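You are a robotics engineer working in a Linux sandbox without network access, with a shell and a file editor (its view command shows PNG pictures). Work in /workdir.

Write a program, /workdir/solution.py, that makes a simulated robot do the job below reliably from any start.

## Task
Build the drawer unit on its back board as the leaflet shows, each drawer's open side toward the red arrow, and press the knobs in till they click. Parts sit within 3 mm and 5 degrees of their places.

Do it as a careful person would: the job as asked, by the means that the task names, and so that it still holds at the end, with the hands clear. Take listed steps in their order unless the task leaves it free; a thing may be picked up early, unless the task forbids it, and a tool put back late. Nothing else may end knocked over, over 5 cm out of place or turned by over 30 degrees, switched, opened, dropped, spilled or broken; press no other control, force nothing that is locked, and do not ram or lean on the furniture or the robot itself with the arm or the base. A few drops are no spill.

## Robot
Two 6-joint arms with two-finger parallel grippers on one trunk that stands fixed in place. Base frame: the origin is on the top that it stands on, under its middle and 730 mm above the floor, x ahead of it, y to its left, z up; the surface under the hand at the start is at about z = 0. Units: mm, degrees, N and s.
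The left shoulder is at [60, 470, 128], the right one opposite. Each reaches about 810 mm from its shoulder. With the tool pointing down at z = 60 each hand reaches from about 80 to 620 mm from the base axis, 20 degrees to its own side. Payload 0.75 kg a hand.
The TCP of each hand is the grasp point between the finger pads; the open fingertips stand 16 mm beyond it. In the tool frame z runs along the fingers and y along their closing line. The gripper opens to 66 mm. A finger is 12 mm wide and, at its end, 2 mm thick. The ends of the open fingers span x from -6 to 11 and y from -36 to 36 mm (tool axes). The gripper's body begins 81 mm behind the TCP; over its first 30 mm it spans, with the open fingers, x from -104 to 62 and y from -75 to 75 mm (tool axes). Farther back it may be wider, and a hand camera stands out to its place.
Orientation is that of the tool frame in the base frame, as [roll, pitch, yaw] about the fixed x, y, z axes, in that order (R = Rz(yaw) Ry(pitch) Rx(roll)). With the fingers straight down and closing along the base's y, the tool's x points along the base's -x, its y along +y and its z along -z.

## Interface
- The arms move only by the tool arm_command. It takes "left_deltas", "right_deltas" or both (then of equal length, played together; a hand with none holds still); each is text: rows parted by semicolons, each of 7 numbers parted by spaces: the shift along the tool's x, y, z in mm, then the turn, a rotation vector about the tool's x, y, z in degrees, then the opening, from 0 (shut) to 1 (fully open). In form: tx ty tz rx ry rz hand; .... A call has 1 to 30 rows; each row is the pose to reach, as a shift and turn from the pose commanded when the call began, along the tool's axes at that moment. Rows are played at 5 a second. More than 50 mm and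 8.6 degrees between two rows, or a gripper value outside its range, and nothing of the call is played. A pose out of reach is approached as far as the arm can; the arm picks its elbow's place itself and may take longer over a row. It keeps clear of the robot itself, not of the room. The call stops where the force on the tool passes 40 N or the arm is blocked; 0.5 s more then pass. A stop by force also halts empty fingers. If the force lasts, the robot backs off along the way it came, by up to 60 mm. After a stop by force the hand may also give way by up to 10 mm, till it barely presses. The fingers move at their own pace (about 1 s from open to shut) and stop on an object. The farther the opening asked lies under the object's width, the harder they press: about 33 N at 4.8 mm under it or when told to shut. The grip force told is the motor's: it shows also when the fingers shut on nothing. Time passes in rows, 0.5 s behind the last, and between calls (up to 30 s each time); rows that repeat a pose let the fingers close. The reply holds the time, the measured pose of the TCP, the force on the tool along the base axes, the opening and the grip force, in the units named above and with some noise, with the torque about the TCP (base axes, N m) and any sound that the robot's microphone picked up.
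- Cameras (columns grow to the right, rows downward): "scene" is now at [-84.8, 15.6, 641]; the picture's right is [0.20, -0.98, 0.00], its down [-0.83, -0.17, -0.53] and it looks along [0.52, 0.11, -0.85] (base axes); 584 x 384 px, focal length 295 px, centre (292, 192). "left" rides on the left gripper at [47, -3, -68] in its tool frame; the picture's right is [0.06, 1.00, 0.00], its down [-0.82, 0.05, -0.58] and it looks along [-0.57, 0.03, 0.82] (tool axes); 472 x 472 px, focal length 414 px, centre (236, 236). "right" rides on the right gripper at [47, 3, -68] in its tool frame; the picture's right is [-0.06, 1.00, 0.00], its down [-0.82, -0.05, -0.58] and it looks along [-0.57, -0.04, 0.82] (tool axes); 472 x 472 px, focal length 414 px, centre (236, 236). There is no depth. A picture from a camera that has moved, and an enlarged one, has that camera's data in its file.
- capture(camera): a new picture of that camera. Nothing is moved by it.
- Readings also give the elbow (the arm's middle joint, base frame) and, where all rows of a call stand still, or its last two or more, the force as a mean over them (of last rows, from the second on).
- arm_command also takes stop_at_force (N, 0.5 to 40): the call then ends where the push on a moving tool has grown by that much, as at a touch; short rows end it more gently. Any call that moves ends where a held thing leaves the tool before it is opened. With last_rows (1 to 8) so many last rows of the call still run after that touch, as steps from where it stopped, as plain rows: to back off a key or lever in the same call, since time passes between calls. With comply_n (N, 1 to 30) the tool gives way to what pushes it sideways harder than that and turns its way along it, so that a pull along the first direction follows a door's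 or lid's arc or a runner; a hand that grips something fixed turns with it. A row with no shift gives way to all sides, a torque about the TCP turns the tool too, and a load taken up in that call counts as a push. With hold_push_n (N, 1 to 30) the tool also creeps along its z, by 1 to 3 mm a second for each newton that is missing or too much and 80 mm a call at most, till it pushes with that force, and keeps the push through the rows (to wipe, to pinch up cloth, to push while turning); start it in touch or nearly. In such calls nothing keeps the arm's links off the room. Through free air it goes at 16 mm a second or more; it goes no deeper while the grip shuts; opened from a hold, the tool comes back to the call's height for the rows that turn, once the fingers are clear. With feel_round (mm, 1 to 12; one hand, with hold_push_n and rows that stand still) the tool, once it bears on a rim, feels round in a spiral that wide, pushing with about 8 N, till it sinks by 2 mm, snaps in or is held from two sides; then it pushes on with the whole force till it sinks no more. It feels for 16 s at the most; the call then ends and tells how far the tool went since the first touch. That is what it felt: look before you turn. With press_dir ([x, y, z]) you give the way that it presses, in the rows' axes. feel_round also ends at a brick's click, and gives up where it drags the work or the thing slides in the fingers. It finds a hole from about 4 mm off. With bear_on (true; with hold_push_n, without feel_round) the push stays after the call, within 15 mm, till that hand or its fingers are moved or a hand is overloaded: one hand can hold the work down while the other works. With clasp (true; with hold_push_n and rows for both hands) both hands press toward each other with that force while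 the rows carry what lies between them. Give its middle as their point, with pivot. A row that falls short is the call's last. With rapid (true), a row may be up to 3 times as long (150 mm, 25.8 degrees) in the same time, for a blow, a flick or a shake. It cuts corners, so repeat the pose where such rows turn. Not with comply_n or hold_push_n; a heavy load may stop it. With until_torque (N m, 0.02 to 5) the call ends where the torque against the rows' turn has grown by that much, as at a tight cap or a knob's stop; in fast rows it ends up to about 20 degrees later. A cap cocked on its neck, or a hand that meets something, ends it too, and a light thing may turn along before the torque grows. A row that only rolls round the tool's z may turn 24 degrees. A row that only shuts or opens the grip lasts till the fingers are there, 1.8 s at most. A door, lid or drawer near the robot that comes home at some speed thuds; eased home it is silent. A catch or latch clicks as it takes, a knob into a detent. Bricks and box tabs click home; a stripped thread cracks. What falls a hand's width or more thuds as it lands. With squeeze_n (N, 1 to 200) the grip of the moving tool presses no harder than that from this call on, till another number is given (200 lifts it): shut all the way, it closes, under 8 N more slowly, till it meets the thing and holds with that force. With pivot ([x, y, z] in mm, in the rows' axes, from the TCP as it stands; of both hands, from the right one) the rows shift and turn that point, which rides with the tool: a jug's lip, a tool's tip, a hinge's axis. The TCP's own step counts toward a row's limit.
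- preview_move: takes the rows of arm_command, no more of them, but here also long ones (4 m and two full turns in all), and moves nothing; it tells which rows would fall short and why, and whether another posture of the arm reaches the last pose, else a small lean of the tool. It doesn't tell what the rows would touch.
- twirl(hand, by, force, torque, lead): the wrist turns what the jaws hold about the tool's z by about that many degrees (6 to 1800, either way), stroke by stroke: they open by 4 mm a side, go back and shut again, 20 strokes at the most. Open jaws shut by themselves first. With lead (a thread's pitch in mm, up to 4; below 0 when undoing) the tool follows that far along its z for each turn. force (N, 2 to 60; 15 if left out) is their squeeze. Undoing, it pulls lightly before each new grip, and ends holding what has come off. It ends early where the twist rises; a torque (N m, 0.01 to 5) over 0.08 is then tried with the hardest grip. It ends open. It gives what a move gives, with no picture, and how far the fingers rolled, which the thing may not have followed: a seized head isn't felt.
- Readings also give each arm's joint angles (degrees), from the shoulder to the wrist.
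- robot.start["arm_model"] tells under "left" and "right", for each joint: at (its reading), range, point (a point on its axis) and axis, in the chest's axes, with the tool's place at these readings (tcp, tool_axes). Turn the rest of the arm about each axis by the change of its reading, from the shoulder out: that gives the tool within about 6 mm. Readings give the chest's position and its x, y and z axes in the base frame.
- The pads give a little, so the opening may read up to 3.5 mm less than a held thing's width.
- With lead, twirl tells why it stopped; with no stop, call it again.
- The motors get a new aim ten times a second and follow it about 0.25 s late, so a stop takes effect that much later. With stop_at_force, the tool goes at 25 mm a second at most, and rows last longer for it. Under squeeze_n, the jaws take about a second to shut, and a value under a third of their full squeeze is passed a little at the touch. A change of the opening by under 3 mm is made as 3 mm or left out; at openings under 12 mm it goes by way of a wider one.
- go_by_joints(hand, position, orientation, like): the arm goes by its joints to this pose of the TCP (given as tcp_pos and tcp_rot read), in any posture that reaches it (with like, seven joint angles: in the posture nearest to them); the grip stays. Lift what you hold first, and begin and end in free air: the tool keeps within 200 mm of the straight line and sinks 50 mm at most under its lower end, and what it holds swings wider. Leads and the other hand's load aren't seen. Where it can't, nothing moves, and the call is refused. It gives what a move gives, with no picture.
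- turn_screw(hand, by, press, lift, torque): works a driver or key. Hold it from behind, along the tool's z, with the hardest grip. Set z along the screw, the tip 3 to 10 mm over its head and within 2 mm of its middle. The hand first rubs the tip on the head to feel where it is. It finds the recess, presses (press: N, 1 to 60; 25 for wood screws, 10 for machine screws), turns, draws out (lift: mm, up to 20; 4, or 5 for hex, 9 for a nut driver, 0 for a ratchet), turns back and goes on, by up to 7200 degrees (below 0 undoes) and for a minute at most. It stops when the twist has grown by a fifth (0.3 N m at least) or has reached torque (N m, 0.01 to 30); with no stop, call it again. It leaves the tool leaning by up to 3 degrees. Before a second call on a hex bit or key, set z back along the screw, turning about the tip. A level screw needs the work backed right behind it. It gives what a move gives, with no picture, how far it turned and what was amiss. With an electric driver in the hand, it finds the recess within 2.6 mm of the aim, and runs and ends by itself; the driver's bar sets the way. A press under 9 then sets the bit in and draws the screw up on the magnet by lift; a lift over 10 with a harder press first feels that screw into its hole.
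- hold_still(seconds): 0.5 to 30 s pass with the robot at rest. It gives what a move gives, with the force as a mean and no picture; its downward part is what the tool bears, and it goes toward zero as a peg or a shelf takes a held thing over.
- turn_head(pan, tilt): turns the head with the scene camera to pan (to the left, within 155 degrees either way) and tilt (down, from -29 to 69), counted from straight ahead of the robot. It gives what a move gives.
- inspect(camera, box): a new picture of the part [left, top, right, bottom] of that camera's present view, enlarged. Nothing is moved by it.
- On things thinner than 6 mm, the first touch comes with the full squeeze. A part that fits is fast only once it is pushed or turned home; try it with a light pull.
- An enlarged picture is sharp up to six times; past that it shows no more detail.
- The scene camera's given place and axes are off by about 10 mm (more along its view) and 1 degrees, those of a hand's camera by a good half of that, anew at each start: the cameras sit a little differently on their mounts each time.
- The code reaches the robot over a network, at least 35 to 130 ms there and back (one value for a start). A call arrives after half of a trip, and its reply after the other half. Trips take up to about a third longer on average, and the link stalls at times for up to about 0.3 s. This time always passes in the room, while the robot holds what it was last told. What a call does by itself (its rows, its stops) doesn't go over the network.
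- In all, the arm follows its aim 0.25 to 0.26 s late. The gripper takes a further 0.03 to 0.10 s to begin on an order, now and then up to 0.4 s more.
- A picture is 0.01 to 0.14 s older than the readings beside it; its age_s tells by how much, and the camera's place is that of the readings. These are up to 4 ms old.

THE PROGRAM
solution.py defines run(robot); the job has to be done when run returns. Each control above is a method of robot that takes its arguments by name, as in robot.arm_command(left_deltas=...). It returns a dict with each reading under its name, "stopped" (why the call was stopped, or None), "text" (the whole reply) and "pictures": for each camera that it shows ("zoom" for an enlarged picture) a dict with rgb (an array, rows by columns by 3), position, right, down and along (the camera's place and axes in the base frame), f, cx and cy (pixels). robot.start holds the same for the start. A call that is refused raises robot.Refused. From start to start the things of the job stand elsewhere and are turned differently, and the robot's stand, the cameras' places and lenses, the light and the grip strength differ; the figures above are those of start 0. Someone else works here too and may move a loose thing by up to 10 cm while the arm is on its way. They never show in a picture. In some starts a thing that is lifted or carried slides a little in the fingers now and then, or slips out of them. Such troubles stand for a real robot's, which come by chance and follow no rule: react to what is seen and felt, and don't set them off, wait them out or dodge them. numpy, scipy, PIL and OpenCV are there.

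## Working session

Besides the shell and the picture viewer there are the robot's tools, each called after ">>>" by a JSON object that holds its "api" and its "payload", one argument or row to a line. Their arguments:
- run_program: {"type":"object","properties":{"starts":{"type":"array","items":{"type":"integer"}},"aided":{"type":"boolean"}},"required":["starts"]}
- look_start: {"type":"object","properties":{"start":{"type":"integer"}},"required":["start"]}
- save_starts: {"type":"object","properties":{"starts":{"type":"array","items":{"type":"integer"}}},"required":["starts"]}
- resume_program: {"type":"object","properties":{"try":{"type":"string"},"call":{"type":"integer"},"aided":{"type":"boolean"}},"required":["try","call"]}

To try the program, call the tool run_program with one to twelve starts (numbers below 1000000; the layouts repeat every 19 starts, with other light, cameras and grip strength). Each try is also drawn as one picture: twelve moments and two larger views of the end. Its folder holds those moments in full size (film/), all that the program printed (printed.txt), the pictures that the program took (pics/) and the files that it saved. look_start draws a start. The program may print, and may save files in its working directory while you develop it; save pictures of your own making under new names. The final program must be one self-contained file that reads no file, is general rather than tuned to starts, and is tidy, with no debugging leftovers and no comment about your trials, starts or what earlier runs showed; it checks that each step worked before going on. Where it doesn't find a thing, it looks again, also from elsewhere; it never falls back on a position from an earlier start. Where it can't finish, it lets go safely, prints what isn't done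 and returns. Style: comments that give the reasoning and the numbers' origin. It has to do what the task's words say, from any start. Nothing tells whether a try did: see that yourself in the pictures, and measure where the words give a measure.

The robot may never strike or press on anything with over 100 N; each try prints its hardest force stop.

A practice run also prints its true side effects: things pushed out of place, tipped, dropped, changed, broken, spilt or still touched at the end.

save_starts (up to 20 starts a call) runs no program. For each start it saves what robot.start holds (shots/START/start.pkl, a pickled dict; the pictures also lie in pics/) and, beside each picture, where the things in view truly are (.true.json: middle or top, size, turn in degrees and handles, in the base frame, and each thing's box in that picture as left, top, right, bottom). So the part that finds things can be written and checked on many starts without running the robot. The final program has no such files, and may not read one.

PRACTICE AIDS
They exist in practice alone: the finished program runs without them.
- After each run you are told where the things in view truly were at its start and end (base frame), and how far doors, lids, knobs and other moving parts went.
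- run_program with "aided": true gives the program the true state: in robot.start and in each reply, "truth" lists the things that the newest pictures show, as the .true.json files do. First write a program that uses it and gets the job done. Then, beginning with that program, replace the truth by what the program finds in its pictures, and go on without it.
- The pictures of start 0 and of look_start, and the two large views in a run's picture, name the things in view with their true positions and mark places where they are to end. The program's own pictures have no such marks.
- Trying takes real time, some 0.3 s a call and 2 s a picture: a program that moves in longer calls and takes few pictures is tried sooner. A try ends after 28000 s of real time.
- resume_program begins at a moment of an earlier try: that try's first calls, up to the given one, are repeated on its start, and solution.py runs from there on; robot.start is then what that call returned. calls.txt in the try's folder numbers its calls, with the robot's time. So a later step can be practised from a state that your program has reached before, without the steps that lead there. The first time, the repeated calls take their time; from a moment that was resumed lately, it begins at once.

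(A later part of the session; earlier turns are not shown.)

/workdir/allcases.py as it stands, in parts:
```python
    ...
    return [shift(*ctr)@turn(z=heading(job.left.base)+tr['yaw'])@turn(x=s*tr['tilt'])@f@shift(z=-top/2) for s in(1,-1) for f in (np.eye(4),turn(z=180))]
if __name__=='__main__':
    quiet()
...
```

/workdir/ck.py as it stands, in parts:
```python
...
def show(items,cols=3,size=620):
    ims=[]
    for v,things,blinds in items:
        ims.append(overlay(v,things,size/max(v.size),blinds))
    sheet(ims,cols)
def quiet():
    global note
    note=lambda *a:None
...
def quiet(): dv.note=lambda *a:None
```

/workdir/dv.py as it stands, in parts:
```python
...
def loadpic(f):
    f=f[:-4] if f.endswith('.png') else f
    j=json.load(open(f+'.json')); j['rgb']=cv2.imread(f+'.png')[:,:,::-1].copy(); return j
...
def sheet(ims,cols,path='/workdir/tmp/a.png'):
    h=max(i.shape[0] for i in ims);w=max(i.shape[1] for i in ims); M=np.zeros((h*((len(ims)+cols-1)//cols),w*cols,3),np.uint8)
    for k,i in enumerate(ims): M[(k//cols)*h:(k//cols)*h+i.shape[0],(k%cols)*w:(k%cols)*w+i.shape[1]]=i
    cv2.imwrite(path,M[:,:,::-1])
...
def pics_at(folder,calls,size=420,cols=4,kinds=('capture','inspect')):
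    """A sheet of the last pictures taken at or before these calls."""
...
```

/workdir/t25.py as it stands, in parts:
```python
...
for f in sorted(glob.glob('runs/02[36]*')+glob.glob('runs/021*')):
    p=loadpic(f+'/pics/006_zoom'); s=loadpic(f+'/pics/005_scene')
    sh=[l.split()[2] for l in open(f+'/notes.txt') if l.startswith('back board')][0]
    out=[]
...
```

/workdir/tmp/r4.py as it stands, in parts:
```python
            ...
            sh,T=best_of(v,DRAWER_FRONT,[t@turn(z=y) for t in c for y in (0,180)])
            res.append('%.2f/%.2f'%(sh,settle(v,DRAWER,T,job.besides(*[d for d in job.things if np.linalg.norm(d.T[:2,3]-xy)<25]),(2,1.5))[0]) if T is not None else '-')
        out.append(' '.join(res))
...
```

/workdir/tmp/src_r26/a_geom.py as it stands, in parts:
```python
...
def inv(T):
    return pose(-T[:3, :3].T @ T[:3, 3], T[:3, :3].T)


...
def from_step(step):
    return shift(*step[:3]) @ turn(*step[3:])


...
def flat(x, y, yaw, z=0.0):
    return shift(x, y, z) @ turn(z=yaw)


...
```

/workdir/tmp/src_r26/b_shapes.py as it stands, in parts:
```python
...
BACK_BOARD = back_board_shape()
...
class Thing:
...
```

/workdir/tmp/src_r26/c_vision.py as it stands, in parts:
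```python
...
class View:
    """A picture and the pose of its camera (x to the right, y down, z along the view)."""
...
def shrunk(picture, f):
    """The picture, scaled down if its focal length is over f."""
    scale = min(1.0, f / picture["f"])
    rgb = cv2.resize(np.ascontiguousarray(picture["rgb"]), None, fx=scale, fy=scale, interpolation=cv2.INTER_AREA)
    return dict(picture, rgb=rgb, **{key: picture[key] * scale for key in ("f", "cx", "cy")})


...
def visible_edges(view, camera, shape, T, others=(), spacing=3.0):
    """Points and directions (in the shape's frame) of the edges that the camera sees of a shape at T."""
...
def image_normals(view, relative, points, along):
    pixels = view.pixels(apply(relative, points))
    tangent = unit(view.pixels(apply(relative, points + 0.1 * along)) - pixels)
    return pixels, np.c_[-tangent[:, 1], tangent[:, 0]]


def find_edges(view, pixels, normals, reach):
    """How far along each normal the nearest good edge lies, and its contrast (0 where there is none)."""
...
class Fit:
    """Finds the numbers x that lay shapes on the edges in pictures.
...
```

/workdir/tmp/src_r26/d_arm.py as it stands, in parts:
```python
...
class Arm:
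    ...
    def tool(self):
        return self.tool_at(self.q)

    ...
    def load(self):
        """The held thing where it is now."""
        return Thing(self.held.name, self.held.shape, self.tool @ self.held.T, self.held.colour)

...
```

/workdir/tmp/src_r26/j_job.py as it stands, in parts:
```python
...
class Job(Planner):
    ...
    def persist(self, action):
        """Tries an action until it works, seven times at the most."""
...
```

```bash
cd /workdir && cat > t24.py <<'EOF'
from dv import *
for run in sorted(glob.glob('runs/026*'))+['runs/023_start26','runs/023_start44']:
    f=run+'/pics/'
    scene=View(loadpic(f+'005_scene'))
    l=[l for l in open(run+'/notes.txt') if l.startswith('back board')][0].replace('[',' ').replace(']',' ').split()
    T=flat(*map(float,l[3:6]),18)
    view=View(shrunk(loadpic(f+'006_zoom'),1100),scene.T); x=None; out=[]
    for reaches in ((10, 7, 4, 2.5, 1.5),(7,4,2.5,1.5),(4,2.5,1.5)):
        fit = Fit([(view, BACK_BOARD, lambda x: (view.T @ from_step(x), T), ())], [10, 10, 20, 1.5, 1.5, 1.5],reaches,x); x=fit.x
        out.append('%.2f/%.2f'%(fit.share,len(fit.matches[0][0])/fit.expected[0]))
    print(run[5:],*out,fit.x,view.f,loadpic(f+'006_zoom')['f'])
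    if run.endswith('55'):
        im=cv2.resize(view.rgb.astype(np.uint8),None,fx=2.5,fy=2.5,interpolation=cv2.INTER_CUBIC)
        p,a=visible_edges(view,view.T@from_step(x),BACK_BOARD,T); rel=inv(view.T@from_step(x))@T; px,n=image_normals(view,rel,p,a); off,c=find_edges(view,px,n,np.full(len(px),2.5))
        for u,o,cc in zip(px,off,c): cv2.circle(im,tuple((u*2.5).astype(int)),2,(255,0,0) if cc==0 else (0,255,0) if abs(o)<.8 else (0,0,255),-1)
        sheet([im],1)
EOF
export OMP_NUM_THREADS=1 OPENBLAS_NUM_THREADS=1; python3 t24.py
```

```text
026_start38 0.96/0.99 0.96/0.99 0.96/0.99 [-0.13  6.3  -3.47  0.54  0.07  0.09] 873.4 873.4
026_start40 0.93/0.94 0.93/0.94 0.93/0.94 [ 0.25  6.46 -4.05  0.56  0.02  0.06] 1100.0 1104.1
026_start49 0.87/0.92 0.87/0.93 0.87/0.92 [-4.17 13.49  8.62  1.05  0.23 -0.09] 1100.0 1184.4
026_start50 0.97/0.99 0.97/0.99 0.97/0.99 [-6.78  4.12 15.43  0.15  0.08 -0.09] 810.7 810.7
026_start51 0.89/0.99 0.89/0.99 0.89/0.99 [-7.75  0.41  4.09  0.03  0.49 -0.22] 971.3 971.3
026_start53 0.92/0.94 0.92/0.94 0.92/0.94 [  5.08  -4.77 -16.34  -0.24  -0.55   0.36] 1100.0 1124.0
026_start54 0.94/0.95 0.94/0.95 0.94/0.95 [-6.99  2.81 -8.06  0.25  0.58 -0.02] 1100.0 1241.1
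026_start55 0.60/0.75 0.87/0.88 0.87/0.88 [ -5.16 -12.81  29.69  -0.89   0.23  -0.67] 1100.0 1279.2
023_start26 0.83/0.94 0.83/0.94 0.83/0.94 [ 4.83  6.88  2.52  0.51 -0.4   0.12] 1100.0 1153.9
023_start44 0.90/0.95 0.90/0.95 0.90/0.95 [ -7.66   6.38 -11.64   0.69   0.73  -0.27] 936.3 936.3
```

```bash
cd /workdir && awk '/call 6[12][0-9]$/{p=1} p' runs/026_start40/notes.txt | grep -v "^again\|lean\|approach" | cut -c1-260 | head -130
```

```text
plan knob None 54.15 ('right', array([ 203.96, -352.86,    9.  ]), 20, 26.0, array([243.5 , -93.74,   9.  ])) t 1108.70 call 623
  measure ['knob'] [119] [150] [-0.01  0.02  0.09 -0.   -0.   -0.    0.09 -0.18 -0.33 -0.14  0.34] 24
  measure ['knob'] [119] [144] [-0.01  0.02  0.06  0.01  0.   -0.    0.06 -0.15 -0.28  0.1   0.93] 27
  measure ['knob'] [119] [150] [-0.01  0.02  0.09 -0.   -0.   -0.    0.09 -0.18 -0.33 -0.14  0.33] 24
  measure ['knob'] [80] [148] [-0.09  0.02  0.15  0.03 -0.02 -0.03  0.15 -1.54 -0.11 -9.74  3.83] -7
  measure ['knob'] [30] [144] [ 0.07  0.03 -0.3  -0.04  0.02  0.01 -0.31  1.17 -0.49  4.84 -4.14] -48
  measure ['knob'] [120] [145] [-0.01  0.02  0.08 -0.03  0.    0.03  0.08 -0.14 -0.27 11.36 -2.97] 25
  at grip [-0.07  0.62  0.4  -0.13  0.21  0.16]
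  width 24.70
TROUBLE the right arm stopped: stopped in row 3 (right hand): the held thing left the tool; the commanded pose is now the measured one t 1138.30 call 629
drawers []
brass [[441.0, -306.0], [185.0, -359.0], [441.0, -306.0], [184.0, -359.0], [210.0, -316.0], [320.0, -317.0], [430.0, -318.0], [205.0, -353.0], [315.0, -353.0], [95.0, -353.0], [205.0, -243.0], [205.0, -463.0]]
  knob [ 203.1  -362.09    9.  ] [-1.    0.06  0.  ] 0.71
  knob [ 431.1  -301.75    3.37] [ 0.87 -0.35  0.34] 0.57
plan knob None 57.05 ('right', array([ 203.1 , -362.09,    9.  ]), 20, 26.0, array([243.5 , -93.74,   9.  ])) t 1162.90 call 645
  measure ['knob'] [120] [149] [-0.01  0.04  0.04 -0.    0.   -0.    0.04 -0.14 -0.78  0.11  0.4 ] 25
  measure ['knob'] [119] [148] [-0.01  0.04  0.02 -0.    0.   -0.    0.02 -0.14 -0.76  0.07  0.54] 25
  measure ['knob'] [120] [149] [ 0.09  0.04  0.38 -0.03  0.02  0.01  0.38  1.67 -0.54  3.81 -1.  ] 24
  measure ['knob'] [121] [150] [ -0.21   0.08  -0.61   0.05  -0.03  -0.04  -0.61  -3.79  -0.24 -11.07   4.4 ] 23
  measure ['knob'] [41] [140] [ 0.01  0.05  0.47  0.01  0.01 -0.01  0.47  0.08 -0.96 -2.89  3.47] -37
  measure ['knob'] [43] [149] [ 0.07 -0.01 -0.88  0.01  0.01 -0.   -0.88  1.36  0.54 -1.92 -1.52] -42
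  at grip [ 0.87  0.43  0.84 -0.06 -0.04  0.15]
  width 24.70
  measure ['knob'] [132] [148] [-0.    0.   -0.   -0.   -0.   -0.   -0.15 -0.11 -0.08  0.12  2.99  0.16] 32
  measure ['knob'] [132] [148] [ 0.    0.   -0.   -0.   -0.   -0.   -0.16 -0.11 -0.08  0.12  2.98  0.16] 32
  measure ['knob'] [138] [152] [-0.   -0.   -0.    0.    0.    0.    0.79 -0.1  -0.82  0.17 -3.04  0.08] 35
  measure ['knob'] [132] [150] [-0.    0.    0.   -0.    0.    0.   -1.15 -0.12  1.23  0.13 -0.29  0.13] 30
  measure ['knob'] [137] [148] [-0.   -0.    0.   -0.   -0.   -0.   -0.34 -0.11  0.67  0.16 -2.23  0.12] 35
  measure ['knob'] [138] [152] [-0.   -0.    0.    0.    0.   -0.    1.47 -0.07 -3.26  0.2   0.73  0.14] 32
  held [-1.08 -0.09 -0.82  0.16  0.04  0.12]
  measure ['knob'] [132] [149] [ 0.    0.    0.    0.    0.    0.   -0.01 -0.11 -0.19  0.08  4.03  0.08] 32
  measure ['knob'] [132] [149] [-0.   -0.   -0.   -0.    0.    0.   -0.01 -0.11 -0.19  0.08  4.03  0.08] 32
  measure ['knob'] [138] [152] [ 0.    0.    0.    0.    0.    0.    0.89 -0.1  -1.    0.17 -3.17  0.01] 34
  measure ['knob'] [135] [151] [-0.   -0.   -0.    0.    0.   -0.   -0.09 -0.11  0.29  0.11  1.22  0.02] 32
  measure ['knob'] [139] [155] [-0.    0.   -0.   -0.   -0.   -0.    1.87 -0.08 -3.22  0.16 -2.99  0.03] 31
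  measure ['knob'] [139] [153] [ 0.    0.    0.   -0.    0.   -0.   -1.06 -0.11  1.29  0.13  4.22  0.13] 33
  held [-1.14 -0.07 -0.84  0.17  0.04  0.01]
  set down True [ 0.49  0.8   0.76  0.13 -0.08 -0.16]
plan knob None 2.10 ('right', array([243.19, -94.8 ,   9.  ]), 45, 18, False) t 1203.10 call 658
  measure ['knob'] [24] [102] [ 0.12 -0.    0.15  0.    0.04  0.    0.24  0.07 -0.23  0.38 -1.46] -34
  measure ['knob'] [86] [98] [ 0.18  0.13  0.1  -0.03  0.04  0.    0.27 -2.34 -1.36 -0.05 -0.42] 24
  at grip [-1.22 -0.45  0.42  0.13  0.17 -0.16]
  width 16.40
TROUBLE the right arm stopped: stopped in row 3 (right hand): the held thing left the tool; the commanded pose is now the measured one t 1215.50 call 663
drawers []
brass [[441.0, -306.0], [440.0, -306.0], [204.0, -75.0], [210.0, -316.0], [320.0, -317.0], [430.0, -318.0], [205.0, -353.0], [315.0, -353.0], [95.0, -353.0], [205.0, -243.0], [205.0, -463.0], [244.0, -91.0], [354.0, -91.0], [134.0, -91.0], [244.0, 19.0], [244.
  knob [ 431.16 -302.42    3.37] [ 0.88 -0.33  0.34] 0.52
  knob [222.79 -82.54   3.37] [-0.84  0.43  0.34] 0.51
plan knob None 53.93 ('right', array([222.79, -82.54,   3.37]), 20, 18, array([215., -92.,   9.])) t 1235.80 call 675
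  measure ['knob'] [121] [133] [-0.07 -0.04 -0.13  0.01 -0.01  0.   -0.15  0.62  0.8   1.   -0.27] 36
  measure ['knob'] [121] [133] [-0.07 -0.04 -0.13  0.01 -0.01  0.   -0.15  0.63  0.8   1.01 -0.27] 36
  at grip [ 1.13  0.66 -1.   -0.04  0.25 -0.07]
  width 16.40
  measure ['knob'] [94] [112] [-0.   -0.    0.    0.    0.   -0.    0.15 -0.02  0.23  0.25 -0.37  0.97] 23
  measure ['knob'] [94] [112] [ 0.   -0.   -0.    0.    0.    0.    0.15 -0.01  0.23  0.25 -0.38  0.96] 23
  measure ['knob'] [93] [111] [-0.    0.   -0.    0.    0.   -0.   -0.75 -0.04  1.1   0.25 -0.36  0.96] 23
  measure ['knob'] [95] [112] [-0.   -0.   -0.    0.    0.    0.    2.13  0.04 -3.22  0.27 -3.41  0.96] 21
  measure ['knob'] [94] [111] [-0.   -0.   -0.    0.    0.   -0.   -2.04 -0.09  4.91  0.19  5.67  0.96] 19
  measure ['knob'] [89] [108] [-0.    0.   -0.    0.   -0.    0.    4.19  0.11 -7.92  0.2   2.47  0.96] 14
  held [-0.92 -0.07  1.19  0.25 -0.62  0.96]
  measure ['knob'] [96] [114] [ 0.    0.   -0.   -0.   -0.   -0.    0.03 -0.03 -0.05  0.25 -0.2   0.97] 23
  measure ['knob'] [96] [114] [-0.   -0.   -0.    0.   -0.   -0.    0.03 -0.03 -0.05  0.25 -0.2   0.97] 23
  measure ['knob'] [95] [113] [-0.   -0.   -0.   -0.   -0.   -0.    0.91 -0.01 -1.82  0.25 -0.22  0.98] 22
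  measure ['knob'] [60] [95] [-0.    0.    0.    0.    0.   -0.    0.38  0.21 -0.66  0.17 -0.8   0.6 ] -3
  measure ['knob'] [37] [96] [-0.   -0.   -0.   -0.   -0.   -0.   -0.28 -0.22  0.66  0.04  1.88  0.08] -21
  measure ['knob'] [97] [115] [ 0.    0.    0.    0.   -0.    0.   -1.56 -0.09  3.61  0.21  2.84  0.95] 20
  held [-0.86 -0.09  1.12  0.25 -0.83  0.97]
  set down True [-0.1  -0.27  1.   -0.12  0.1   0.21]
plan knob None 2.84 ('right', array([215.27, -93.  ,   9.  ]), 45, 18, False) t 1275.20 call 688
  measure ['knob'] [83] [100] [ 0.25  0.06  0.17 -0.01  0.06 -0.01  0.4  -1.03 -1.72 -0.33 -0.6 ] 20
  measure ['knob'] [82] [100] [ 0.26  0.06  0.18 -0.01  0.06 -0.01  0.42 -0.98 -1.71 -0.21 -0.64] 19
  measure ['knob'] [83] [101] [ 0.17 -0.05  0.28  0.02  0.05  0.    0.38  0.8   0.17  3.59 -0.6 ] 19
  measure ['knob'] [82] [100] [  0.17   0.27   0.28  -0.07   0.05  -0.04   0.39  -4.57   1.09 -12.15  -0.65] 17
  measure ['knob'] [83] [100] [ 0.33  0.07  0.09 -0.02  0.07 -0.01  0.43 -1.39 -3.27 -4.65 -0.5 ] 19
  measure ['knob'] [32] [109] [-0.05 -0.06 -0.78  0.02 -0.01  0.   -0.6   2.14 -5.15  0.15 -2.03] -35
  at grip [-0.7   0.16  0.38  0.03  0.01 -0.22]
  width 16.40
  measure ['knob'] [60] [71] [-0.    0.    0.    0.    0.    0.    0.64 -0.04  0.16  0.06  0.12  0.05] 16
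  measure ['knob'] [55] [79] [ 0.    0.    0.   -0.   -0.   -0.    1.33 -0.31 -1.78  0.09 -6.13  0.08] 6
  measure ['knob'] [42] [71] [ 0.    0.    0.    0.   -0.   -0.    1.07 -0.31 -1.03  0.03  2.48 -0.  ] -3
  measure ['knob'] [47] [84] [ 0.    0.    0.    0.    0.    0.    0.77 -0.92 -1.12 -0.05  1.45 -0.06] -7
  measure ['knob'] [45] [96] [-0.   -0.    0.    0.    0.   -0.   -0.24  0.47  0.85 -0.03 -1.06  0.2 ] -16
  measure ['knob'] [48] [104] [-0.   -0.    0.   -0.   -0.    0.   -0.01  0.08  0.44 -0.03 -1.46 -0.13] -17
  held [ 1.32 -0.03 -0.21  0.05  0.11  0.05]
insert knob [(2, 3), (2, 3)] t 1287.60
  measure ['unit', 'wall', 'wall', 'knob'] [308 685   0  60  17 163  66  24] [ 604 1139    0   69   67  179   72   27] [-1.7  -1.48 -0.37 -0.11  0.16 -0.13 -0.25 -0.15 -0.06 -0.11  0.03  0.49 -0.08  0.07  0.05  1.12  0.03] 11
  measure ['unit', 'wall', 'wall', 'knob'] [387 681   0  58  54 164  67  22] [ 591 1137    0   69   55  180   73   28] [-2.18 -0.94  0.04  0.21 -0.14  0.32 -0.24 -0.15 -0.05 -0.13  0.02  0.46 -0.07  0.12  0.02  1.1   0.01] 75
  held [ 1.59 -0.05 -0.02  0.08  1.21 -0.05]
  measure ['unit', 'wall', 'wall', 'knob'] [278 597   0  30   5 161  70  27] [ 391 1094    0   46   11  171   76   32] [ 0.14 -0.44 -0.81 -0.42  0.05 -0.44  0.23 -0.03 -0.04 -0.3   0.17  0.02 -0.07 -0.02  0.03  0.17  0.02] 40
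  measure ['unit', 'wall', 'wall', 'knob'] [279 600   0  30   4 161  70  27] [ 391 1096    0   46   11  171   76   32] [ 0.14 -0.44 -0.81 -0.42  0.05 -0.44  0.23 -0.03 -0.04 -0.3   0.16  0.01 -0.07 -0.01  0.04  0.21  0.02] 40
  held [ 1.56 -0.08 -0.02  0.01  1.42  0.05]
  measure ['unit', 'wall', 'wall', 'knob'] [282 606   0  33   5 168  70  33] [ 377 1111    0   41    9  177   74   35] [ 0.17  0.03  0.17 -0.01  0.   -0.01  0.08  0.02  0.01 -0.46  0.06  0.04 -0.06 -0.01 -0.    0.34 -0.03] 65
  measure ['unit', 'wall', 'wall', 'knob'] [284 599   0  31   4 162  71  33] [ 379 1113    0   41    9  171   74   35] [ 0.15  0.04  0.21 -0.01  0.07 -0.    0.02  0.02  0.01 -0.2   0.01  0.04 -0.06 -0.02 -0.01  0.33 -0.03] 59
  held [ 1.54 -0.06 -0.01 -0.01  1.76 -0.01]
  measure ['unit', 'wall', 'wall', 'knob'] [260 600   0  30   7 168  69  29] [ 367 1107    0   46    9  176   73   31] [ 0.01 -0.1  -0.03  0.01 -0.05  0.    0.02  0.01  0.01  0.36  0.02 -0.04 -0.06  0.05 -0.02 -0.11 -0.04] 58
  measure ['unit', 'wall', 'wall', 'knob'] [266 594   0  30   7 166  69  29] [ 372 1103    0   46    9  176   73   31] [ 0.03 -0.09  0.    0.01 -0.01  0.01 -0.04  0.01  0.    0.41 -0.03 -0.05 -0.06  0.07 -0.02 -0.17 -0.04] 50
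  held [ 1.52 -0.06  0.04 -0.03  1.65 -0.03]
  played [ 0.04 -0.58  1.21 -0.07  0.17 -0.17] [ 1.6  2.5 11.3]
  measure ['unit', 'wall', 'wall', 'knob'] [186 804   0  24   0 164  68  31] [ 295 1131    0   30    0  174   76   34] [-0.19  0.74  0.47  0.24 -0.1  -0.19 -0.16 -0.26 -0.11 -0.98 -0.13 -0.   -0.07 -0.03 -0.01 -0.09 -0.03] 48
  measure ['unit', 'wall', 'wall', 'knob'] [201 816   0  23   0 164  68  30] [ 298 1130    0   29    0  174   76   33] [-0.14  0.76  0.44  0.24  0.01 -0.22 -0.22 -0.28 -0.12 -0.94 -0.18 -0.01 -0.07 -0.02 -0.01 -0.12 -0.03] 61
  held [ 1.53 -0.13  0.01 -0.24  1.53  0.21]
  off [-0.54 -0.29  1.34 -0.16  0.15 -0.01]
  pressed [0, 0, -10] [ 0.6  -1.42 -1.92] [ 0.2  2.3 18.7] True
  measure ['unit', 'wall', 'wall', 'knob'] [382 908  51  49   0 160  83  68] [ 535 1314   51   57    0  175   92   70] [ 0.33 -0.72  0.43 -0.22 -0.41  0.19 -0.22  0.09  0.04  0.93 -0.16  0.44 -0.9   0.75  0.61 -0.78 -0.01] 110
  measure ['unit', 'wall', 'wall', 'knob'] [380 905  51  50   0 160  83  68] [ 536 1316   51   57    0  176   92   70] [ 0.33 -0.72  0.43 -0.21 -0.42  0.2  -0.21  0.09  0.04  0.93 -0.15  0.43 -0.9   0.75  0.61 -0.76 -0.01] 109
  seat True [ 0.44 -0.9   0.75  0.61 -0.78 -0.01] True
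checkpoint s17 after call 717 t 1323.80
plan knob None inf None t 1323.80 call 717
TROUBLE no knob is within reach t 1323.80 call 717
drawers []
brass [[441.0, -306.0], [440.0, -306.0], [210.0, -316.0], [320.0, -317.0], [430.0, -318.0], [205.0, -353.0], [315.0, -353.0], [95.0, -353.0], [205.0, -243.0], [205.0, -463.0], [244.0, -91.0], [354.0, -91.0], [134.0, -91.0], [244.0, 19.0], [244.0, -201.0]]
  knob [ 455.6  -291.42    9.  ] [-0.5  -0.86  0.  ] 0.38
plan knob None inf None t 1350.50 call 733
TROUBLE no knob is within reach t 1350.50 call 733
drawers []
brass [[441.0, -306.0], [440.0, -306.0], [210.0, -316.0], [320.0, -317.0], [430.0, -318.0], [205.0, -353.0], [315.0, -353.0], [95.0, -353.0], [205.0, -243.0], [205.0, -463.0], [244.0, -91.0], [354.0, -91.0], [134.0, -91.0], [244.0, 19.0], [244.0, -201.0]]
  knob [ 458.56 -293.86    9.  ] [-0.65 -0.76  0.  ] 0.36
plan knob None inf None t 1370.00 call 747
TROUBLE no knob is within reach t 1370.00 call 747
drawers []
brass [[441.0, -306.0], [440.0, -306.0], [210.0, -316.0], [320.0, -317.0], [430.0, -318.0], [205.0, -353.0], [315.0, -353.0], [95.0, -353.0], [205.0, -243.0], [205.0, -463.0], [244.0, -91.0], [354.0, -91.0], [134.0, -91.0], [244.0, 19.0], [244.0, -201.0]]
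  knob [ 431.38 -301.91    3.37] [ 0.88 -0.34  0.34] 0.49
plan knob None inf None t 1386.10 call 759
TROUBLE no knob is within reach t 1386.10 call 759
drawers []
brass [[441.0, -306.0], [440.0, -306.0], [210.0, -316.0], [320.0, -317.0], [430.0, -318.0], [205.0, -353.0], [315.0, -353.0], [95.0, -353.0], [205.0, -243.0], [205.0, -463.0], [244.0, -91.0], [354.0, -91.0], [134.0, -91.0], [244.0, 19.0], [244.0, -201.0]]
  knob [ 431.56 -322.34    9.  ] [0.18 0.98 0.  ] 0.44
plan knob None 55.76 ('right', array([ 431.56, -322.34,    9.  ]), 0, 12, array([243.5 , -93.74,   9.  ])) t 1411.80 call 777
  measure ['knob'] [17] [144] [-0.    0.01 -0.21 -0.   -0.01  0.01 -0.21  0.17 -0.04  5.33 -1.21] -59
  measure ['knob'] [27] [152] [ 0.16  0.25 -0.06 -0.02  0.11  0.04 -0.06  4.41  2.87 17.14  8.97] -58
```

```bash
cd /workdir && python3 - <<'EOF'
from dv import *
import pickle
f='runs/026_start40'
log=pickle.load(open(f+'/calls.pkl','rb'))
print([(c[0],c[2]['camera']) for c in log if c[1]=='capture' and 717<c[0]<780])
for c in log:
    if c[0] in (627,628,629,661,662,663): print(c[0],c[3]['t'],c[3]['right_tcp_pos'],c[3]['right_grip_width'],c[3]['right_finger_force'],c[3]['stopped'],c[3].get('heard'))
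sheet(pics_at(f,[722,724,726,738,740,766],size=600,kinds=('capture',)),3)
EOF
grep -h "knob" runs/026_start40/*.txt | grep -i "truly\|middle" | cut -c1-300 | head; ls runs/026_start40 | grep -v ck_
```

```text
[(725, 'right'), (727, 'right'), (729, 'right'), (731, 'right'), (733, 'right'), (741, 'right'), (743, 'right'), (745, 'right'), (747, 'right'), (755, 'right'), (757, 'right'), (759, 'right'), (769, 'right'), (771, 'right'), (773, 'right'), (775, 'right'), (777, 'right'), (779, 'right')]
627 1134.6 [211.7, -327.5, 19.1] 38.5 0.0 None None
628 1136.5 [212.0, -327.6, 19.1] 24.7 33.2 None None
629 1138.3 [213.0, -327.4, 41.4] 0.0 23.4 stopped in row 3 (right hand): the held thing left the tool; the commanded pose is now the measured one None
661 1211.7 [264.0, -96.4, 17.3] 29.9 0.1 None None
662 1213.5 [263.3, -96.1, 17.6] 16.4 32.9 None None
663 1215.5 [263.9, -95.5, 39.5] 0.0 25.7 stopped in row 3 (right hand): the held thing left the tool; the commanded pose is now the measured one None
calls.pkl
calls.txt
film
film.png
notes.txt
pics
printed.txt
solution.py
start.pkl
```

View /workdir/tmp/a.png

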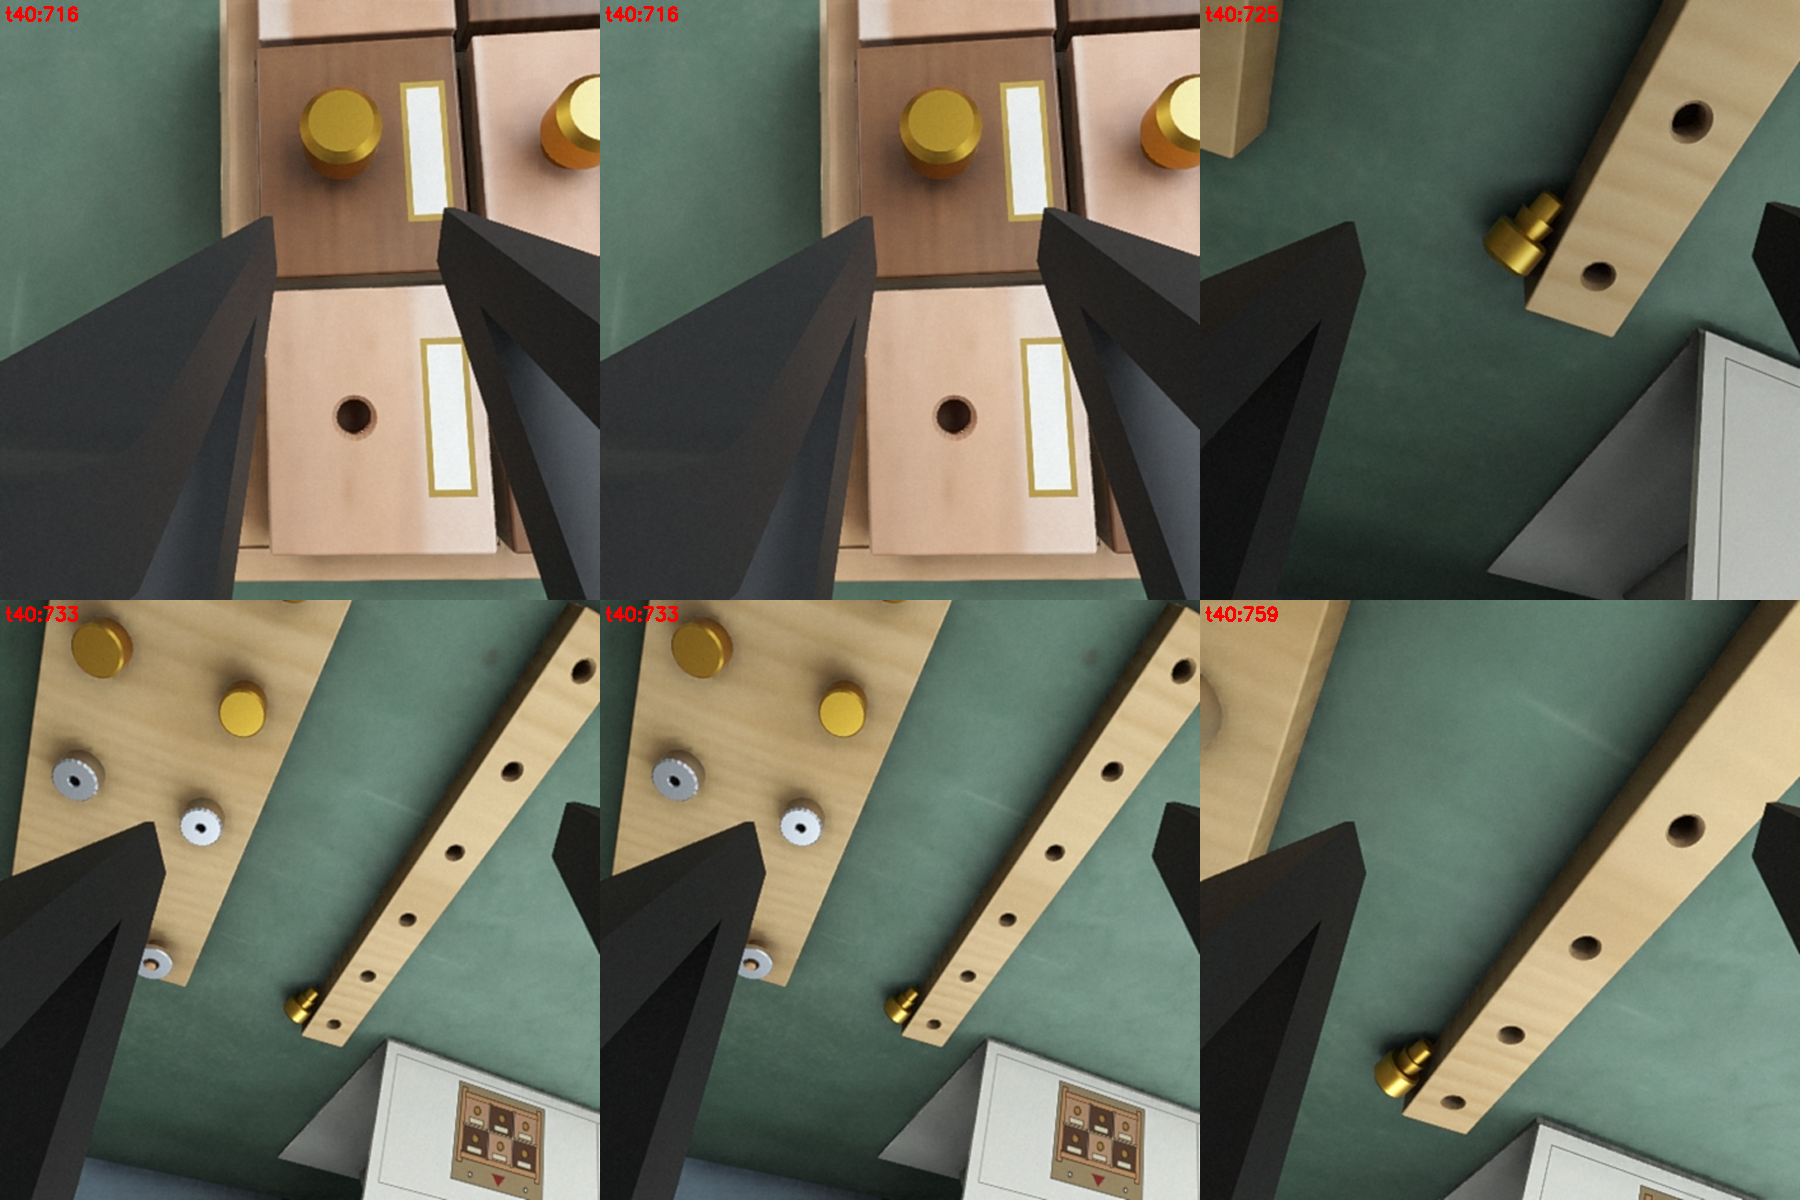

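```bash
cd /workdir && grep -n "^plan\|^insert\|FAULT\|TROUBLE\|lean\|  off\|seat\|straighten\|depths\|  pressed\|checkpoint s[3-6] " runs/026_start54/notes.txt | cut -c1-170 | sed -n '/checkpoint s3/,/plan drawer/p' | grep -v "lean \[-\?[01]\." | head -90
```

```text
298:checkpoint s3 after call 192 t 301.40
299:plan long divider None 3.55 ('left', array([290.7, 292.6,   8. ]), 0, 6, False) t 301.40 call 192
313:insert long divider [(3, 0), (4, 0), (9, 0), (11, 0)] t 313.80
328:  off [  0.28   0.55  77.49 -15.19  -3.21   0.07]
335:  off [-0.59 -0.59 61.94 -0.09  0.2  -0.24]
342:  off [ 0.29  0.57 51.48  0.02 -0.04 -0.05]
343:  depths [3.78 3.06] [0.0, 0.1]
350:  off [ 0.03  0.26 38.96 -0.22  0.06 -0.05]
351:  depths [3.77 3.37] [-0.3, 0.1]
358:  off [ 0.43  0.36 18.95 -0.07  0.04 -0.09]
359:  depths [4.01 3.07] [-0.2, 0.0]
362:  lean [2.06] [243] [263]
366:  off [-0.83  0.08  0.3  -0.25  0.16  0.09]
369:  seat True [-0.28  0.46  0.1   0.16  0.06  0.05] False
370:checkpoint s4 after call 229 t 358.60
371:plan short divider None 5.66 ('left', array([208.75, 293.46,   8.  ]), 0, 6, False) t 358.60 call 229
383:insert short divider [(6, 31), (6, 31), (8, 27), (8, 27)] t 370.90
398:  off [-0.85  0.21 74.11 12.13  4.69 -0.32]
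405:  off [-4.7   0.87 70.68  0.6   1.81  0.18]
416:  off [-13.31   1.27  65.38  -0.5    9.76   0.29]
427:  off [-30.66   3.06  66.52  -0.07  19.81  -0.87]
438:  off [-41.02   3.68  79.56   0.98  20.97  -0.02]
446:insert short divider [] t 447.70
447:TROUBLE the short divider can't be brought to its place t 447.70 call 266
457:insert short divider [] t 455.10
458:TROUBLE the short divider can't be brought to its place t 455.10 call 276
493:plan short divider None 6.27 ('left', array([249.75, 293.08,   8.  ]), 0, 6, False) t 490.30 call 306
505:insert short divider [(7, 31), (7, 31), (8, 31), (8, 31)] t 501.70
519:  lean [5.59] [246] [273]
524:  off [  2.    -1.78  76.7  -12.85   2.73   0.11]
531:  off [ 3.13 -0.86 71.73 -0.5  -0.69  0.42]
538:  off [ 2.96 -3.98 74.43 -0.45 -0.32 -0.08]
545:  off [ 3.42 -7.67 74.16 -0.67 -0.75  0.08]
552:  off [  3.09 -10.4   73.88  -0.3   -1.29  -0.07]
560:insert short divider [(5, 31), (5, 31), (10, 31), (10, 31)] t 585.30
587:  off [  1.45  -2.13  76.52 -12.36   2.67   0.23]
594:  off [-0.67 -0.09 66.84  0.4   0.59  0.24]
601:  off [ 0.28 -0.36 38.76  0.01 -0.46  0.16]
608:  off [ 0.83 -0.06 30.81  0.02 -0.09 -0.02]
611:  seat True [ 0.05 -0.01  0.07 -0.09  0.    0.13] False
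612:checkpoint s5 after call 381 t 643.10
613:plan short divider None 2.80 ('left', array([290.78, 301.04,   8.  ]), 0, 6, False) t 643.10 call 381
625:insert short divider [(3, 31), (3, 31), (3, 31), (3, 31)] t 656.80
648:  off [  1.39  -2.36  78.04 -12.9    3.6    0.31]
649:  FAULT 0 -1.30
657:insert short divider [(3, 31), (3, 31), (3, 31), (3, 31)] t 685.60
684:  off [ -2.43  -1.93  77.56 -12.46   4.55  -0.1 ]
691:  off [-0.1  -0.02 65.62  0.74  0.48  0.43]
698:  off [ 0.1  -0.61 39.97  0.44 -0.15  0.25]
705:  off [-0.76  0.   29.16  0.42  0.87  0.06]
708:  seat True [-0.08 -0.05 -0.04  0.08  0.17  0.05] False
709:checkpoint s6 after call 441 t 741.10
710:plan drawer dark 25.51 ('right', array([ 516.79, -222.6 ,    0.  ]), 40, 51, False) t 741.10 call 441
```

```bash
cd /workdir && sed -n '/^plan knob/,$p' runs/026_start54/notes.txt | grep -v "^again\|measure\|^  File\|^    \|drawers" | cut -c1-200 | head -110
```

```text
plan knob None 7.54 ('right', array([ 204.83, -307.19,   10.  ]), 40, 18, False) t 1045.30 call 623
  at grip [ 1.41 -0.48  1.51  0.19 -0.02 -0.12]
  width 16.50
  held [-1.96 -0.17 -2.14 -0.03 -0.04 -0.02]
insert knob [(3, 3), (19, 3), (28, 3)] t 1057.80
  held [-2.04 -0.19 -2.31 -0.17 -0.08  0.03]
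  approach [ 0.6   0.65 23.27]
  held [-2.05 -0.2  -2.32 -0.2   0.07  0.1 ]
  approach [-1.68  0.12  5.83]
  held [-2.05 -0.18 -2.34 -0.14  0.16 -0.  ]
  approach [-1.16 -0.12  4.6 ]
  held [-2.06 -0.15 -2.31 -0.02  0.09 -0.09]
  approach [0.11 0.6  4.3 ]
  played [-0.33  0.96  6.28  0.05  0.6  -0.23] [ 2.7  1.9 14.2]
  lean [6.5] [191] [215]
  lean [0.39] [149] [173]
  held [-1.78 -0.1  -2.53  0.07 -0.91 -0.02]
  off [-1.03  0.27  6.47 -0.06 -0.29 -0.33]
  FAULT 0 0.80
  held [-1.96 -0.1  -2.44  0.14 -0.93  0.12]
insert knob [(2, 3), (18, 3), (27, 3)] t 1095.90
  held [-2.08 -0.13 -2.53 -0.04 -1.02  0.13]
  approach [ 0.03  0.37 24.93]
  held [-2.07 -0.1  -2.58  0.09 -0.82  0.02]
  approach [-0.25 -0.34  3.46]
  played [ 0.46  0.39  6.2  -0.03  0.44 -0.04] [ 2.9  2.2 12.6]
  lean [6.58] [199] [218]
  lean [0.67] [149] [172]
  held [-1.87 -0.12 -2.82 -0.03 -1.55  0.06]
  off [-0.5  -0.03  6.74 -0.01 -0.08 -0.16]
  FAULT 0 0.80
  held [-2.12 -0.11 -2.61  0.1  -1.36  0.08]
insert knob [(2, 3), (17, 3), (26, 3)] t 1126.00
  held [-2.25 -0.11 -2.68  0.04 -1.36 -0.01]
  approach [-0.47  1.67 24.39]
  held [-2.22 -0.14 -2.74 -0.08 -1.35  0.09]
  approach [-1.15  0.77  5.45]
  held [-2.21 -0.12 -2.77 -0.04 -1.3   0.03]
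  approach [-1.83  0.36  3.34]
  held [-2.25 -0.11 -2.7   0.02 -1.26  0.02]
  approach [0.92 0.71 4.59]
  held [-2.27 -0.11 -2.68  0.03 -1.1   0.05]
  approach [0.68 0.11 3.84]
  played [-0.42  0.36  6.82  0.05  0.68 -0.31] [ 3.5  5.3 16.2]
  lean [6.57] [188] [214]
  lean [0.56] [160] [174]
  held [-1.84 -0.11 -3.03 -0.04 -2.8   0.06]
  off [-1.02 -0.34  7.24  0.19 -0.99 -0.36]
  FAULT 0 0.80
  held [-2.03 -0.09 -2.97  0.16 -2.73  0.14]
insert knob [(2, 3), (16, 3), (24, 3)] t 1167.60
  held [-2.14 -0.14 -3.05 -0.04 -2.79  0.18]
  approach [-0.42  1.3  26.01]
  held [-2.11 -0.11 -3.12  0.05 -2.69  0.02]
  approach [0.72 1.54 4.95]
  held [-2.12 -0.13 -3.09 -0.07 -2.75  0.05]
  approach [-1.11  0.76  4.  ]
  held [-2.16 -0.09 -3.05  0.2  -2.6  -0.06]
  approach [ 0.53  1.85 -0.35]
  held [-2.16 -0.14 -3.04 -0.   -2.63  0.13]
  approach [-0.55  1.09  1.67]
  played [ 0.13 -0.8   3.95 -0.03  0.32  0.06] [ 0.9  0.8 11.6]
  lean [6.6] [188] [213]
  lean [0.47] [150] [167]
  held [-1.87 -0.15 -3.32 -0.03 -3.7  -0.07]
  off [-0.48 -1.54  4.85  0.27 -0.53  0.14]
  pressed [0, 0, -10] [-0.08 -1.67 -4.23] [ 2.4  5.4 21.3] False
  pressed [0, 0, -14] [-0.45 -2.71 -7.64] [ 2.8  4.7 24.6] False
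  seat True [ 1.3  -4.86  6.2   2.57  0.56 -0.03] False
TROUBLE the knob isn't in its place t 1207.20 call 716
brass [[464.0, -335.0], [415.0, -316.0], [395.0, -388.0], [264.0, -386.0], [170.0, -359.0], [461.0, -333.0], [415.0, -316.0], [395.0, -388.0], [264.0, -386.0], [163.0, -356.0], [220.0, -342.0], [330.0
  knob [ 405.15 -309.5    10.  ] [0. 0. 1.] 0.80
  knob [ 485.64 -331.11    9.  ] [-0.91 -0.41  0.  ] 0.65
  knob [ 262.3  -372.58    9.  ] [ 0.25 -0.97  0.  ] 0.51
  knob [ 394.63 -405.27    9.  ] [0.1  0.99 0.  ] 0.38
  knob [ 155.93 -344.86    9.  ] [ 0.53 -0.85  0.  ] 0.55
  knob [ 425.58 -362.05    9.  ] [-0.29  0.96  0.  ] 0.45
plan knob None 7.56 ('right', array([ 405.15, -309.5 ,   10.  ]), 40, 18, False) t 1261.90 call 743
  at grip [ 0.32  0.24 -0.7   0.13 -0.12 -0.09]
  width 16.50
  held [-1.22 -0.18  0.38 -0.09  0.32 -0.07]
insert knob [(3, 3), (19, 3), (26, 3)] t 1281.60
  held [-1.31 -0.2   0.33 -0.15  0.14  0.12]
  approach [ 0.55  0.32 25.51]
  held [-1.32 -0.17  0.3   0.    0.37 -0.08]
  approach [ 3.42  4.37 22.84]
  held [-1.26 -0.21  0.26 -0.25  0.18  0.22]
  approach [ 2.86  3.12 22.93]
  held [-1.29 -0.15  0.35  0.03  0.15 -0.05]
  approach [ 4.25  4.57 22.95]
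  held [-1.26 -0.15  0.29  0.07  0.11  0.01]
  approach [ 3.39  4.3  22.9 ]
  played [-1.44 -1.64  4.07 -0.28  0.29 -0.14] [ 2.1  5.3 11.8]
  lean [6.5] [193] [215]
  lean [0.27] [160] [175]
  held [-4.   -0.22  1.51 -0.12 24.97  0.06]
  off [-10.86  -1.47   9.18  -0.52  25.09  -0.11]
  FAULT 0 0.80
  held [-4.31 -0.16  2.07 -0.08 25.31 -0.04]
insert knob [] t 1335.00
TROUBLE the knob can't be brought to its place t 1335.00 call 775
TROUBLE there is no room to set the knob down t 1341.10 call 777
TROUBLE there is no room to set the knob down t 1341.10 call 778
TROUBLE there is no room to set the knob down t 1341.10 call 779
TROUBLE there is no room to set the knob down t 1341.10 call 780
TROUBLE there is no room to set the knob down t 1341.10 call 781
Traceback (most recent call last):
<run_path>.Trouble: there is no room to set the knob down

During handling of the above exception, another exception occurred:
```

```bash
cd /workdir && cat sn.py; python3 - <<'EOF'
from dv import *
import pickle
f='runs/026_start54'
log=pickle.load(open(f+'/calls.pkl','rb'))
print([(c[0],c[1][:3],round(c[3].get('t',0))) for c in log if 623<c[0]<665])
EOF
sed -n '/^plan knob/,$p' runs/026_start54/notes.txt | grep "measure \['unit" | head -12 | cut -c1-250
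```

```text
import sys,re,glob
# nt.py run start from to [kinds]: compact notes
f=glob.glob('runs/%03d_start%s/notes.txt'%(int(sys.argv[1]),sys.argv[2]))[0]
L=open(f).read().split('\n'); a=sys.argv[3] if len(sys.argv)>3 else ''; b=sys.argv[4] if len(sys.argv)>4 and sys.argv[4] else 'Traceback'
keep=sys.argv[5].split(',') if len(sys.argv)>5 else None
on=False
for l in L:
    if a in l: on=True
    if on and b in l: break
    if not on or (keep and not any(l.strip().startswith(k) for k in keep)): continue
    if l.strip().startswith('measure') and not (keep and 'measure' in keep and 'X' in keep):
        m=re.findall(r'\[([^\]]*)\]',l); h=list(map(int,m[1].split())); e=list(map(int,m[2].split()))
        l='  m '+' '.join('%d/%d'%p for p in zip(h,e))+(' |'+' '.join(m[3].split()[-6:]) if len(m)>3 else '')
    l=re.sub(r'(-?\d+\.\d)\d',r'\1',re.sub(r'(?<=\S) +',' ',l)).replace('array','').replace('[ ','[').replace(' ]',']')
    print(l[:170])
[(624, 'arm', 1050), (625, 'cap', 0), (626, 'arm', 1053), (627, 'arm', 1054), (628, 'arm', 1056), (629, 'arm', 1058), (630, 'cap', 0), (631, 'arm', 1062), (632, 'arm', 1066), (633, 'cap', 0), (634, 'ins', 0), (635, 'arm', 1070), (636, 'cap', 0), (637, 'ins', 0), (638, 'arm', 1074), (639, 'cap', 0), (640, 'ins', 0), (641, 'arm', 1078), (642, 'cap', 0), (643, 'ins', 0), (644, 'arm', 1084), (645, 'cap', 0), (646, 'ins', 0), (647, 'arm', 1087), (648, 'arm', 1088), (649, 'arm', 1092), (650, 'arm', 1096), (651, 'cap', 0), (652, 'arm', 1100), (653, 'arm', 1104), (654, 'cap', 0), (655, 'ins', 0), (656, 'arm', 1108), (657, 'cap', 0), (658, 'ins', 0), (659, 'arm', 1114), (660, 'cap', 0), (661, 'ins', 0), (662, 'arm', 1117), (663, 'arm', 1118), (664, 'arm', 1122)]
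  measure ['unit', 'wall', 'wall', 'knob'] [ 89 884   0 232  93 147  79   2] [ 249 1091    0  263  115  163   79   11] [-0.5   0.65  0.3   0.39  0.31  0.15 -0.03  0.11  0.04 -0.01  0.01 -0.09 -0.16 -0.17 -0.08 -0.04 -0.07] 71
  measure ['unit', 'wall', 'wall', 'knob'] [ 80 884   0 232  89 142  68   7] [ 234 1095    0  265  106  161   70   14] [-1.5  -0.02  3.32  0.15  0.36  0.04 -0.03  0.1   0.04 -0.01 -0.01 -0.14 -0.17 -0.06  0.01 -0.04  0.04] 61
  measure ['unit', 'wall', 'wall', 'knob'] [ 66 816   0 203  90 146  73   6] [214 989   0 230 122 168  74  10] [-0.07 -0.26 -0.19  0.5   0.21  0.15  0.05 -0.04  0.01 -0.02  0.01  0.03 -0.15 -0.03 -0.07  0.15 -0.05] 70
  measure ['unit', 'wall', 'wall', 'knob'] [ 83 814   0 205  87 148  44  13] [219 991   0 229 118 171  69  22] [-0.65  0.75  3.04  0.72 -0.04  0.17  0.01 -0.05  0.02  0.   -0.04 -3.07 -0.21  4.71  0.17 -0.28  0.17] 46
  measure ['unit', 'wall', 'wall', 'knob'] [ 56 816   0 199  90 146  75   8] [212 989   0 224 119 169  76  10] [-0.33  0.28  0.1   0.25  0.12  0.1   0.01 -0.    0.   -0.01  0.02  0.01 -0.15 -0.03 -0.09  0.09 -0.06] 69
  measure ['unit', 'wall', 'wall', 'knob'] [ 82 816   0 201  86 144  42   6] [223 989   0 225 115 170  70  14] [-0.74  1.33  3.31  1.54 -0.47  0.57  0.   -0.02  0.   -0.   -0.03 -2.28 -0.26  3.43 -0.04 -0.65 -0.01] 37
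  measure ['unit', 'wall', 'wall', 'knob'] [ 65 813   0 201  87 152  72   5] [ 207 1000    0  228  116  169   75   12] [ 0.21 -0.34 -0.15 -0.07  0.02  0.01 -0.    0.02  0.    0.    0.01 -0.02 -0.16  0.03 -0.07 -0.07 -0.04] 65
  measure ['unit', 'wall', 'wall', 'knob'] [ 77 819   0 201  81 149  39  11] [219 998   0 225 116 169  70  17] [-0.39 -0.31  3.25  0.99 -0.41  0.47 -0.02  0.01  0.    0.01 -0.03 -2.14 -0.11  3.15 -0.02 -0.97 -0.  ] 37
  measure ['unit', 'wall', 'wall', 'knob'] [ 44 779   0 192  84 151  71   2] [211 954   0 217 114 174  75  10] [-0.31 -0.59  0.7   0.04 -0.04  0.12 -0.13  0.01  0.02  0.1  -0.15  0.06 -0.11 -0.11  0.03 -1.    0.03] 64
  measure ['unit', 'wall', 'wall', 'knob'] [ 64 783   0 189  39 152  68   2] [208 951   0 215 111 175  72   9] [-1.4   1.27  3.51  1.09  0.09  0.85 -0.12 -0.    0.01  0.09 -0.11  0.08 -0.1  -0.15 -0.03 -1.01 -0.02] 54
  measure ['unit', 'wall', 'wall', 'knob'] [ 62 848   0 229  90 154  75   7] [ 230 1082    0  258  116  168   76   10] [-0.69  0.52  0.47  0.23  0.38  0.04 -0.06  0.03 -0.04 -0.    0.55 -0.13 -0.11 -0.08  0.04 -0.09  0.03] 66
  measure ['unit', 'wall', 'wall', 'knob'] [ 45 849   0 229  89 155  44   8] [ 216 1083    0  257  111  170   71   16] [-1.61 -0.14  3.59  0.1   0.29 -0.07 -0.07  0.03 -0.04  0.01  0.51 -1.99 -0.11  2.72  0.16 -0.66  0.16] 33
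```

```bash
cd /workdir && tail -5 ck.py && cat > rv.py <<'EOF'
# replays steps from a checkpoint and keeps the views of each measure
from ck import *
def measures(run,ck,maxn=999,steps=1):
    job=load(run,ck); out=[]; views=[]
    hv,sv,me=job.hand_view,job.scene_view,job.measure
    job.hand_view=lambda a:(views.append(hv(a)),views[-1])[1]
    job.scene_view=lambda *a,**k:(views.append(sv(*a,**k)),views[-1])[1]
    def measure(arm,loose=(),**k):
        views.clear(); r=me(arm,loose,**k); views[0].T=arm.tool@arm.mount
        out.append((job.robot.log[job.robot.k-1][0],list(views),[Thing(t.name,t.shape,t.T) for t,_ in loose]+([arm.load] if arm.held else []),arm.blinds))
        if len(out)>=maxn: raise KeyboardInterrupt
        return r
    job.measure=measure; job.robot.n=0
    try:
        for _ in range(steps): job.persist(job.next_step)
    except (KeyboardInterrupt,Trouble,AssertionError,IndexError) as e: print(repr(e))
    return job,out
if __name__=='__main__':
    quiet()
    job,out=measures('runs/'+sys.argv[1],sys.argv[2],max(map(int,sys.argv[3].split(',')))+1)
    print([o[0] for o in out])
    show([(v,out[k][2],out[k][3]) for k in map(int,sys.argv[3].split(',')) for v in out[k][1]],cols=int(sys.argv[4]) if len(sys.argv)>4 else 2,size=int(sys.argv[5]) if len(sys.argv)>5 else 700)
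EOF
export OMP_NUM_THREADS=1 OPENBLAS_NUM_THREADS=1; python3 rv.py 026_start54 s12 2,5
```

```text
def quiet():
    global note
    note=lambda *a:None
import dv
def quiet(): dv.note=lambda *a:None
KeyboardInterrupt()
[625, 630, 634, 637, 640, 643]
```

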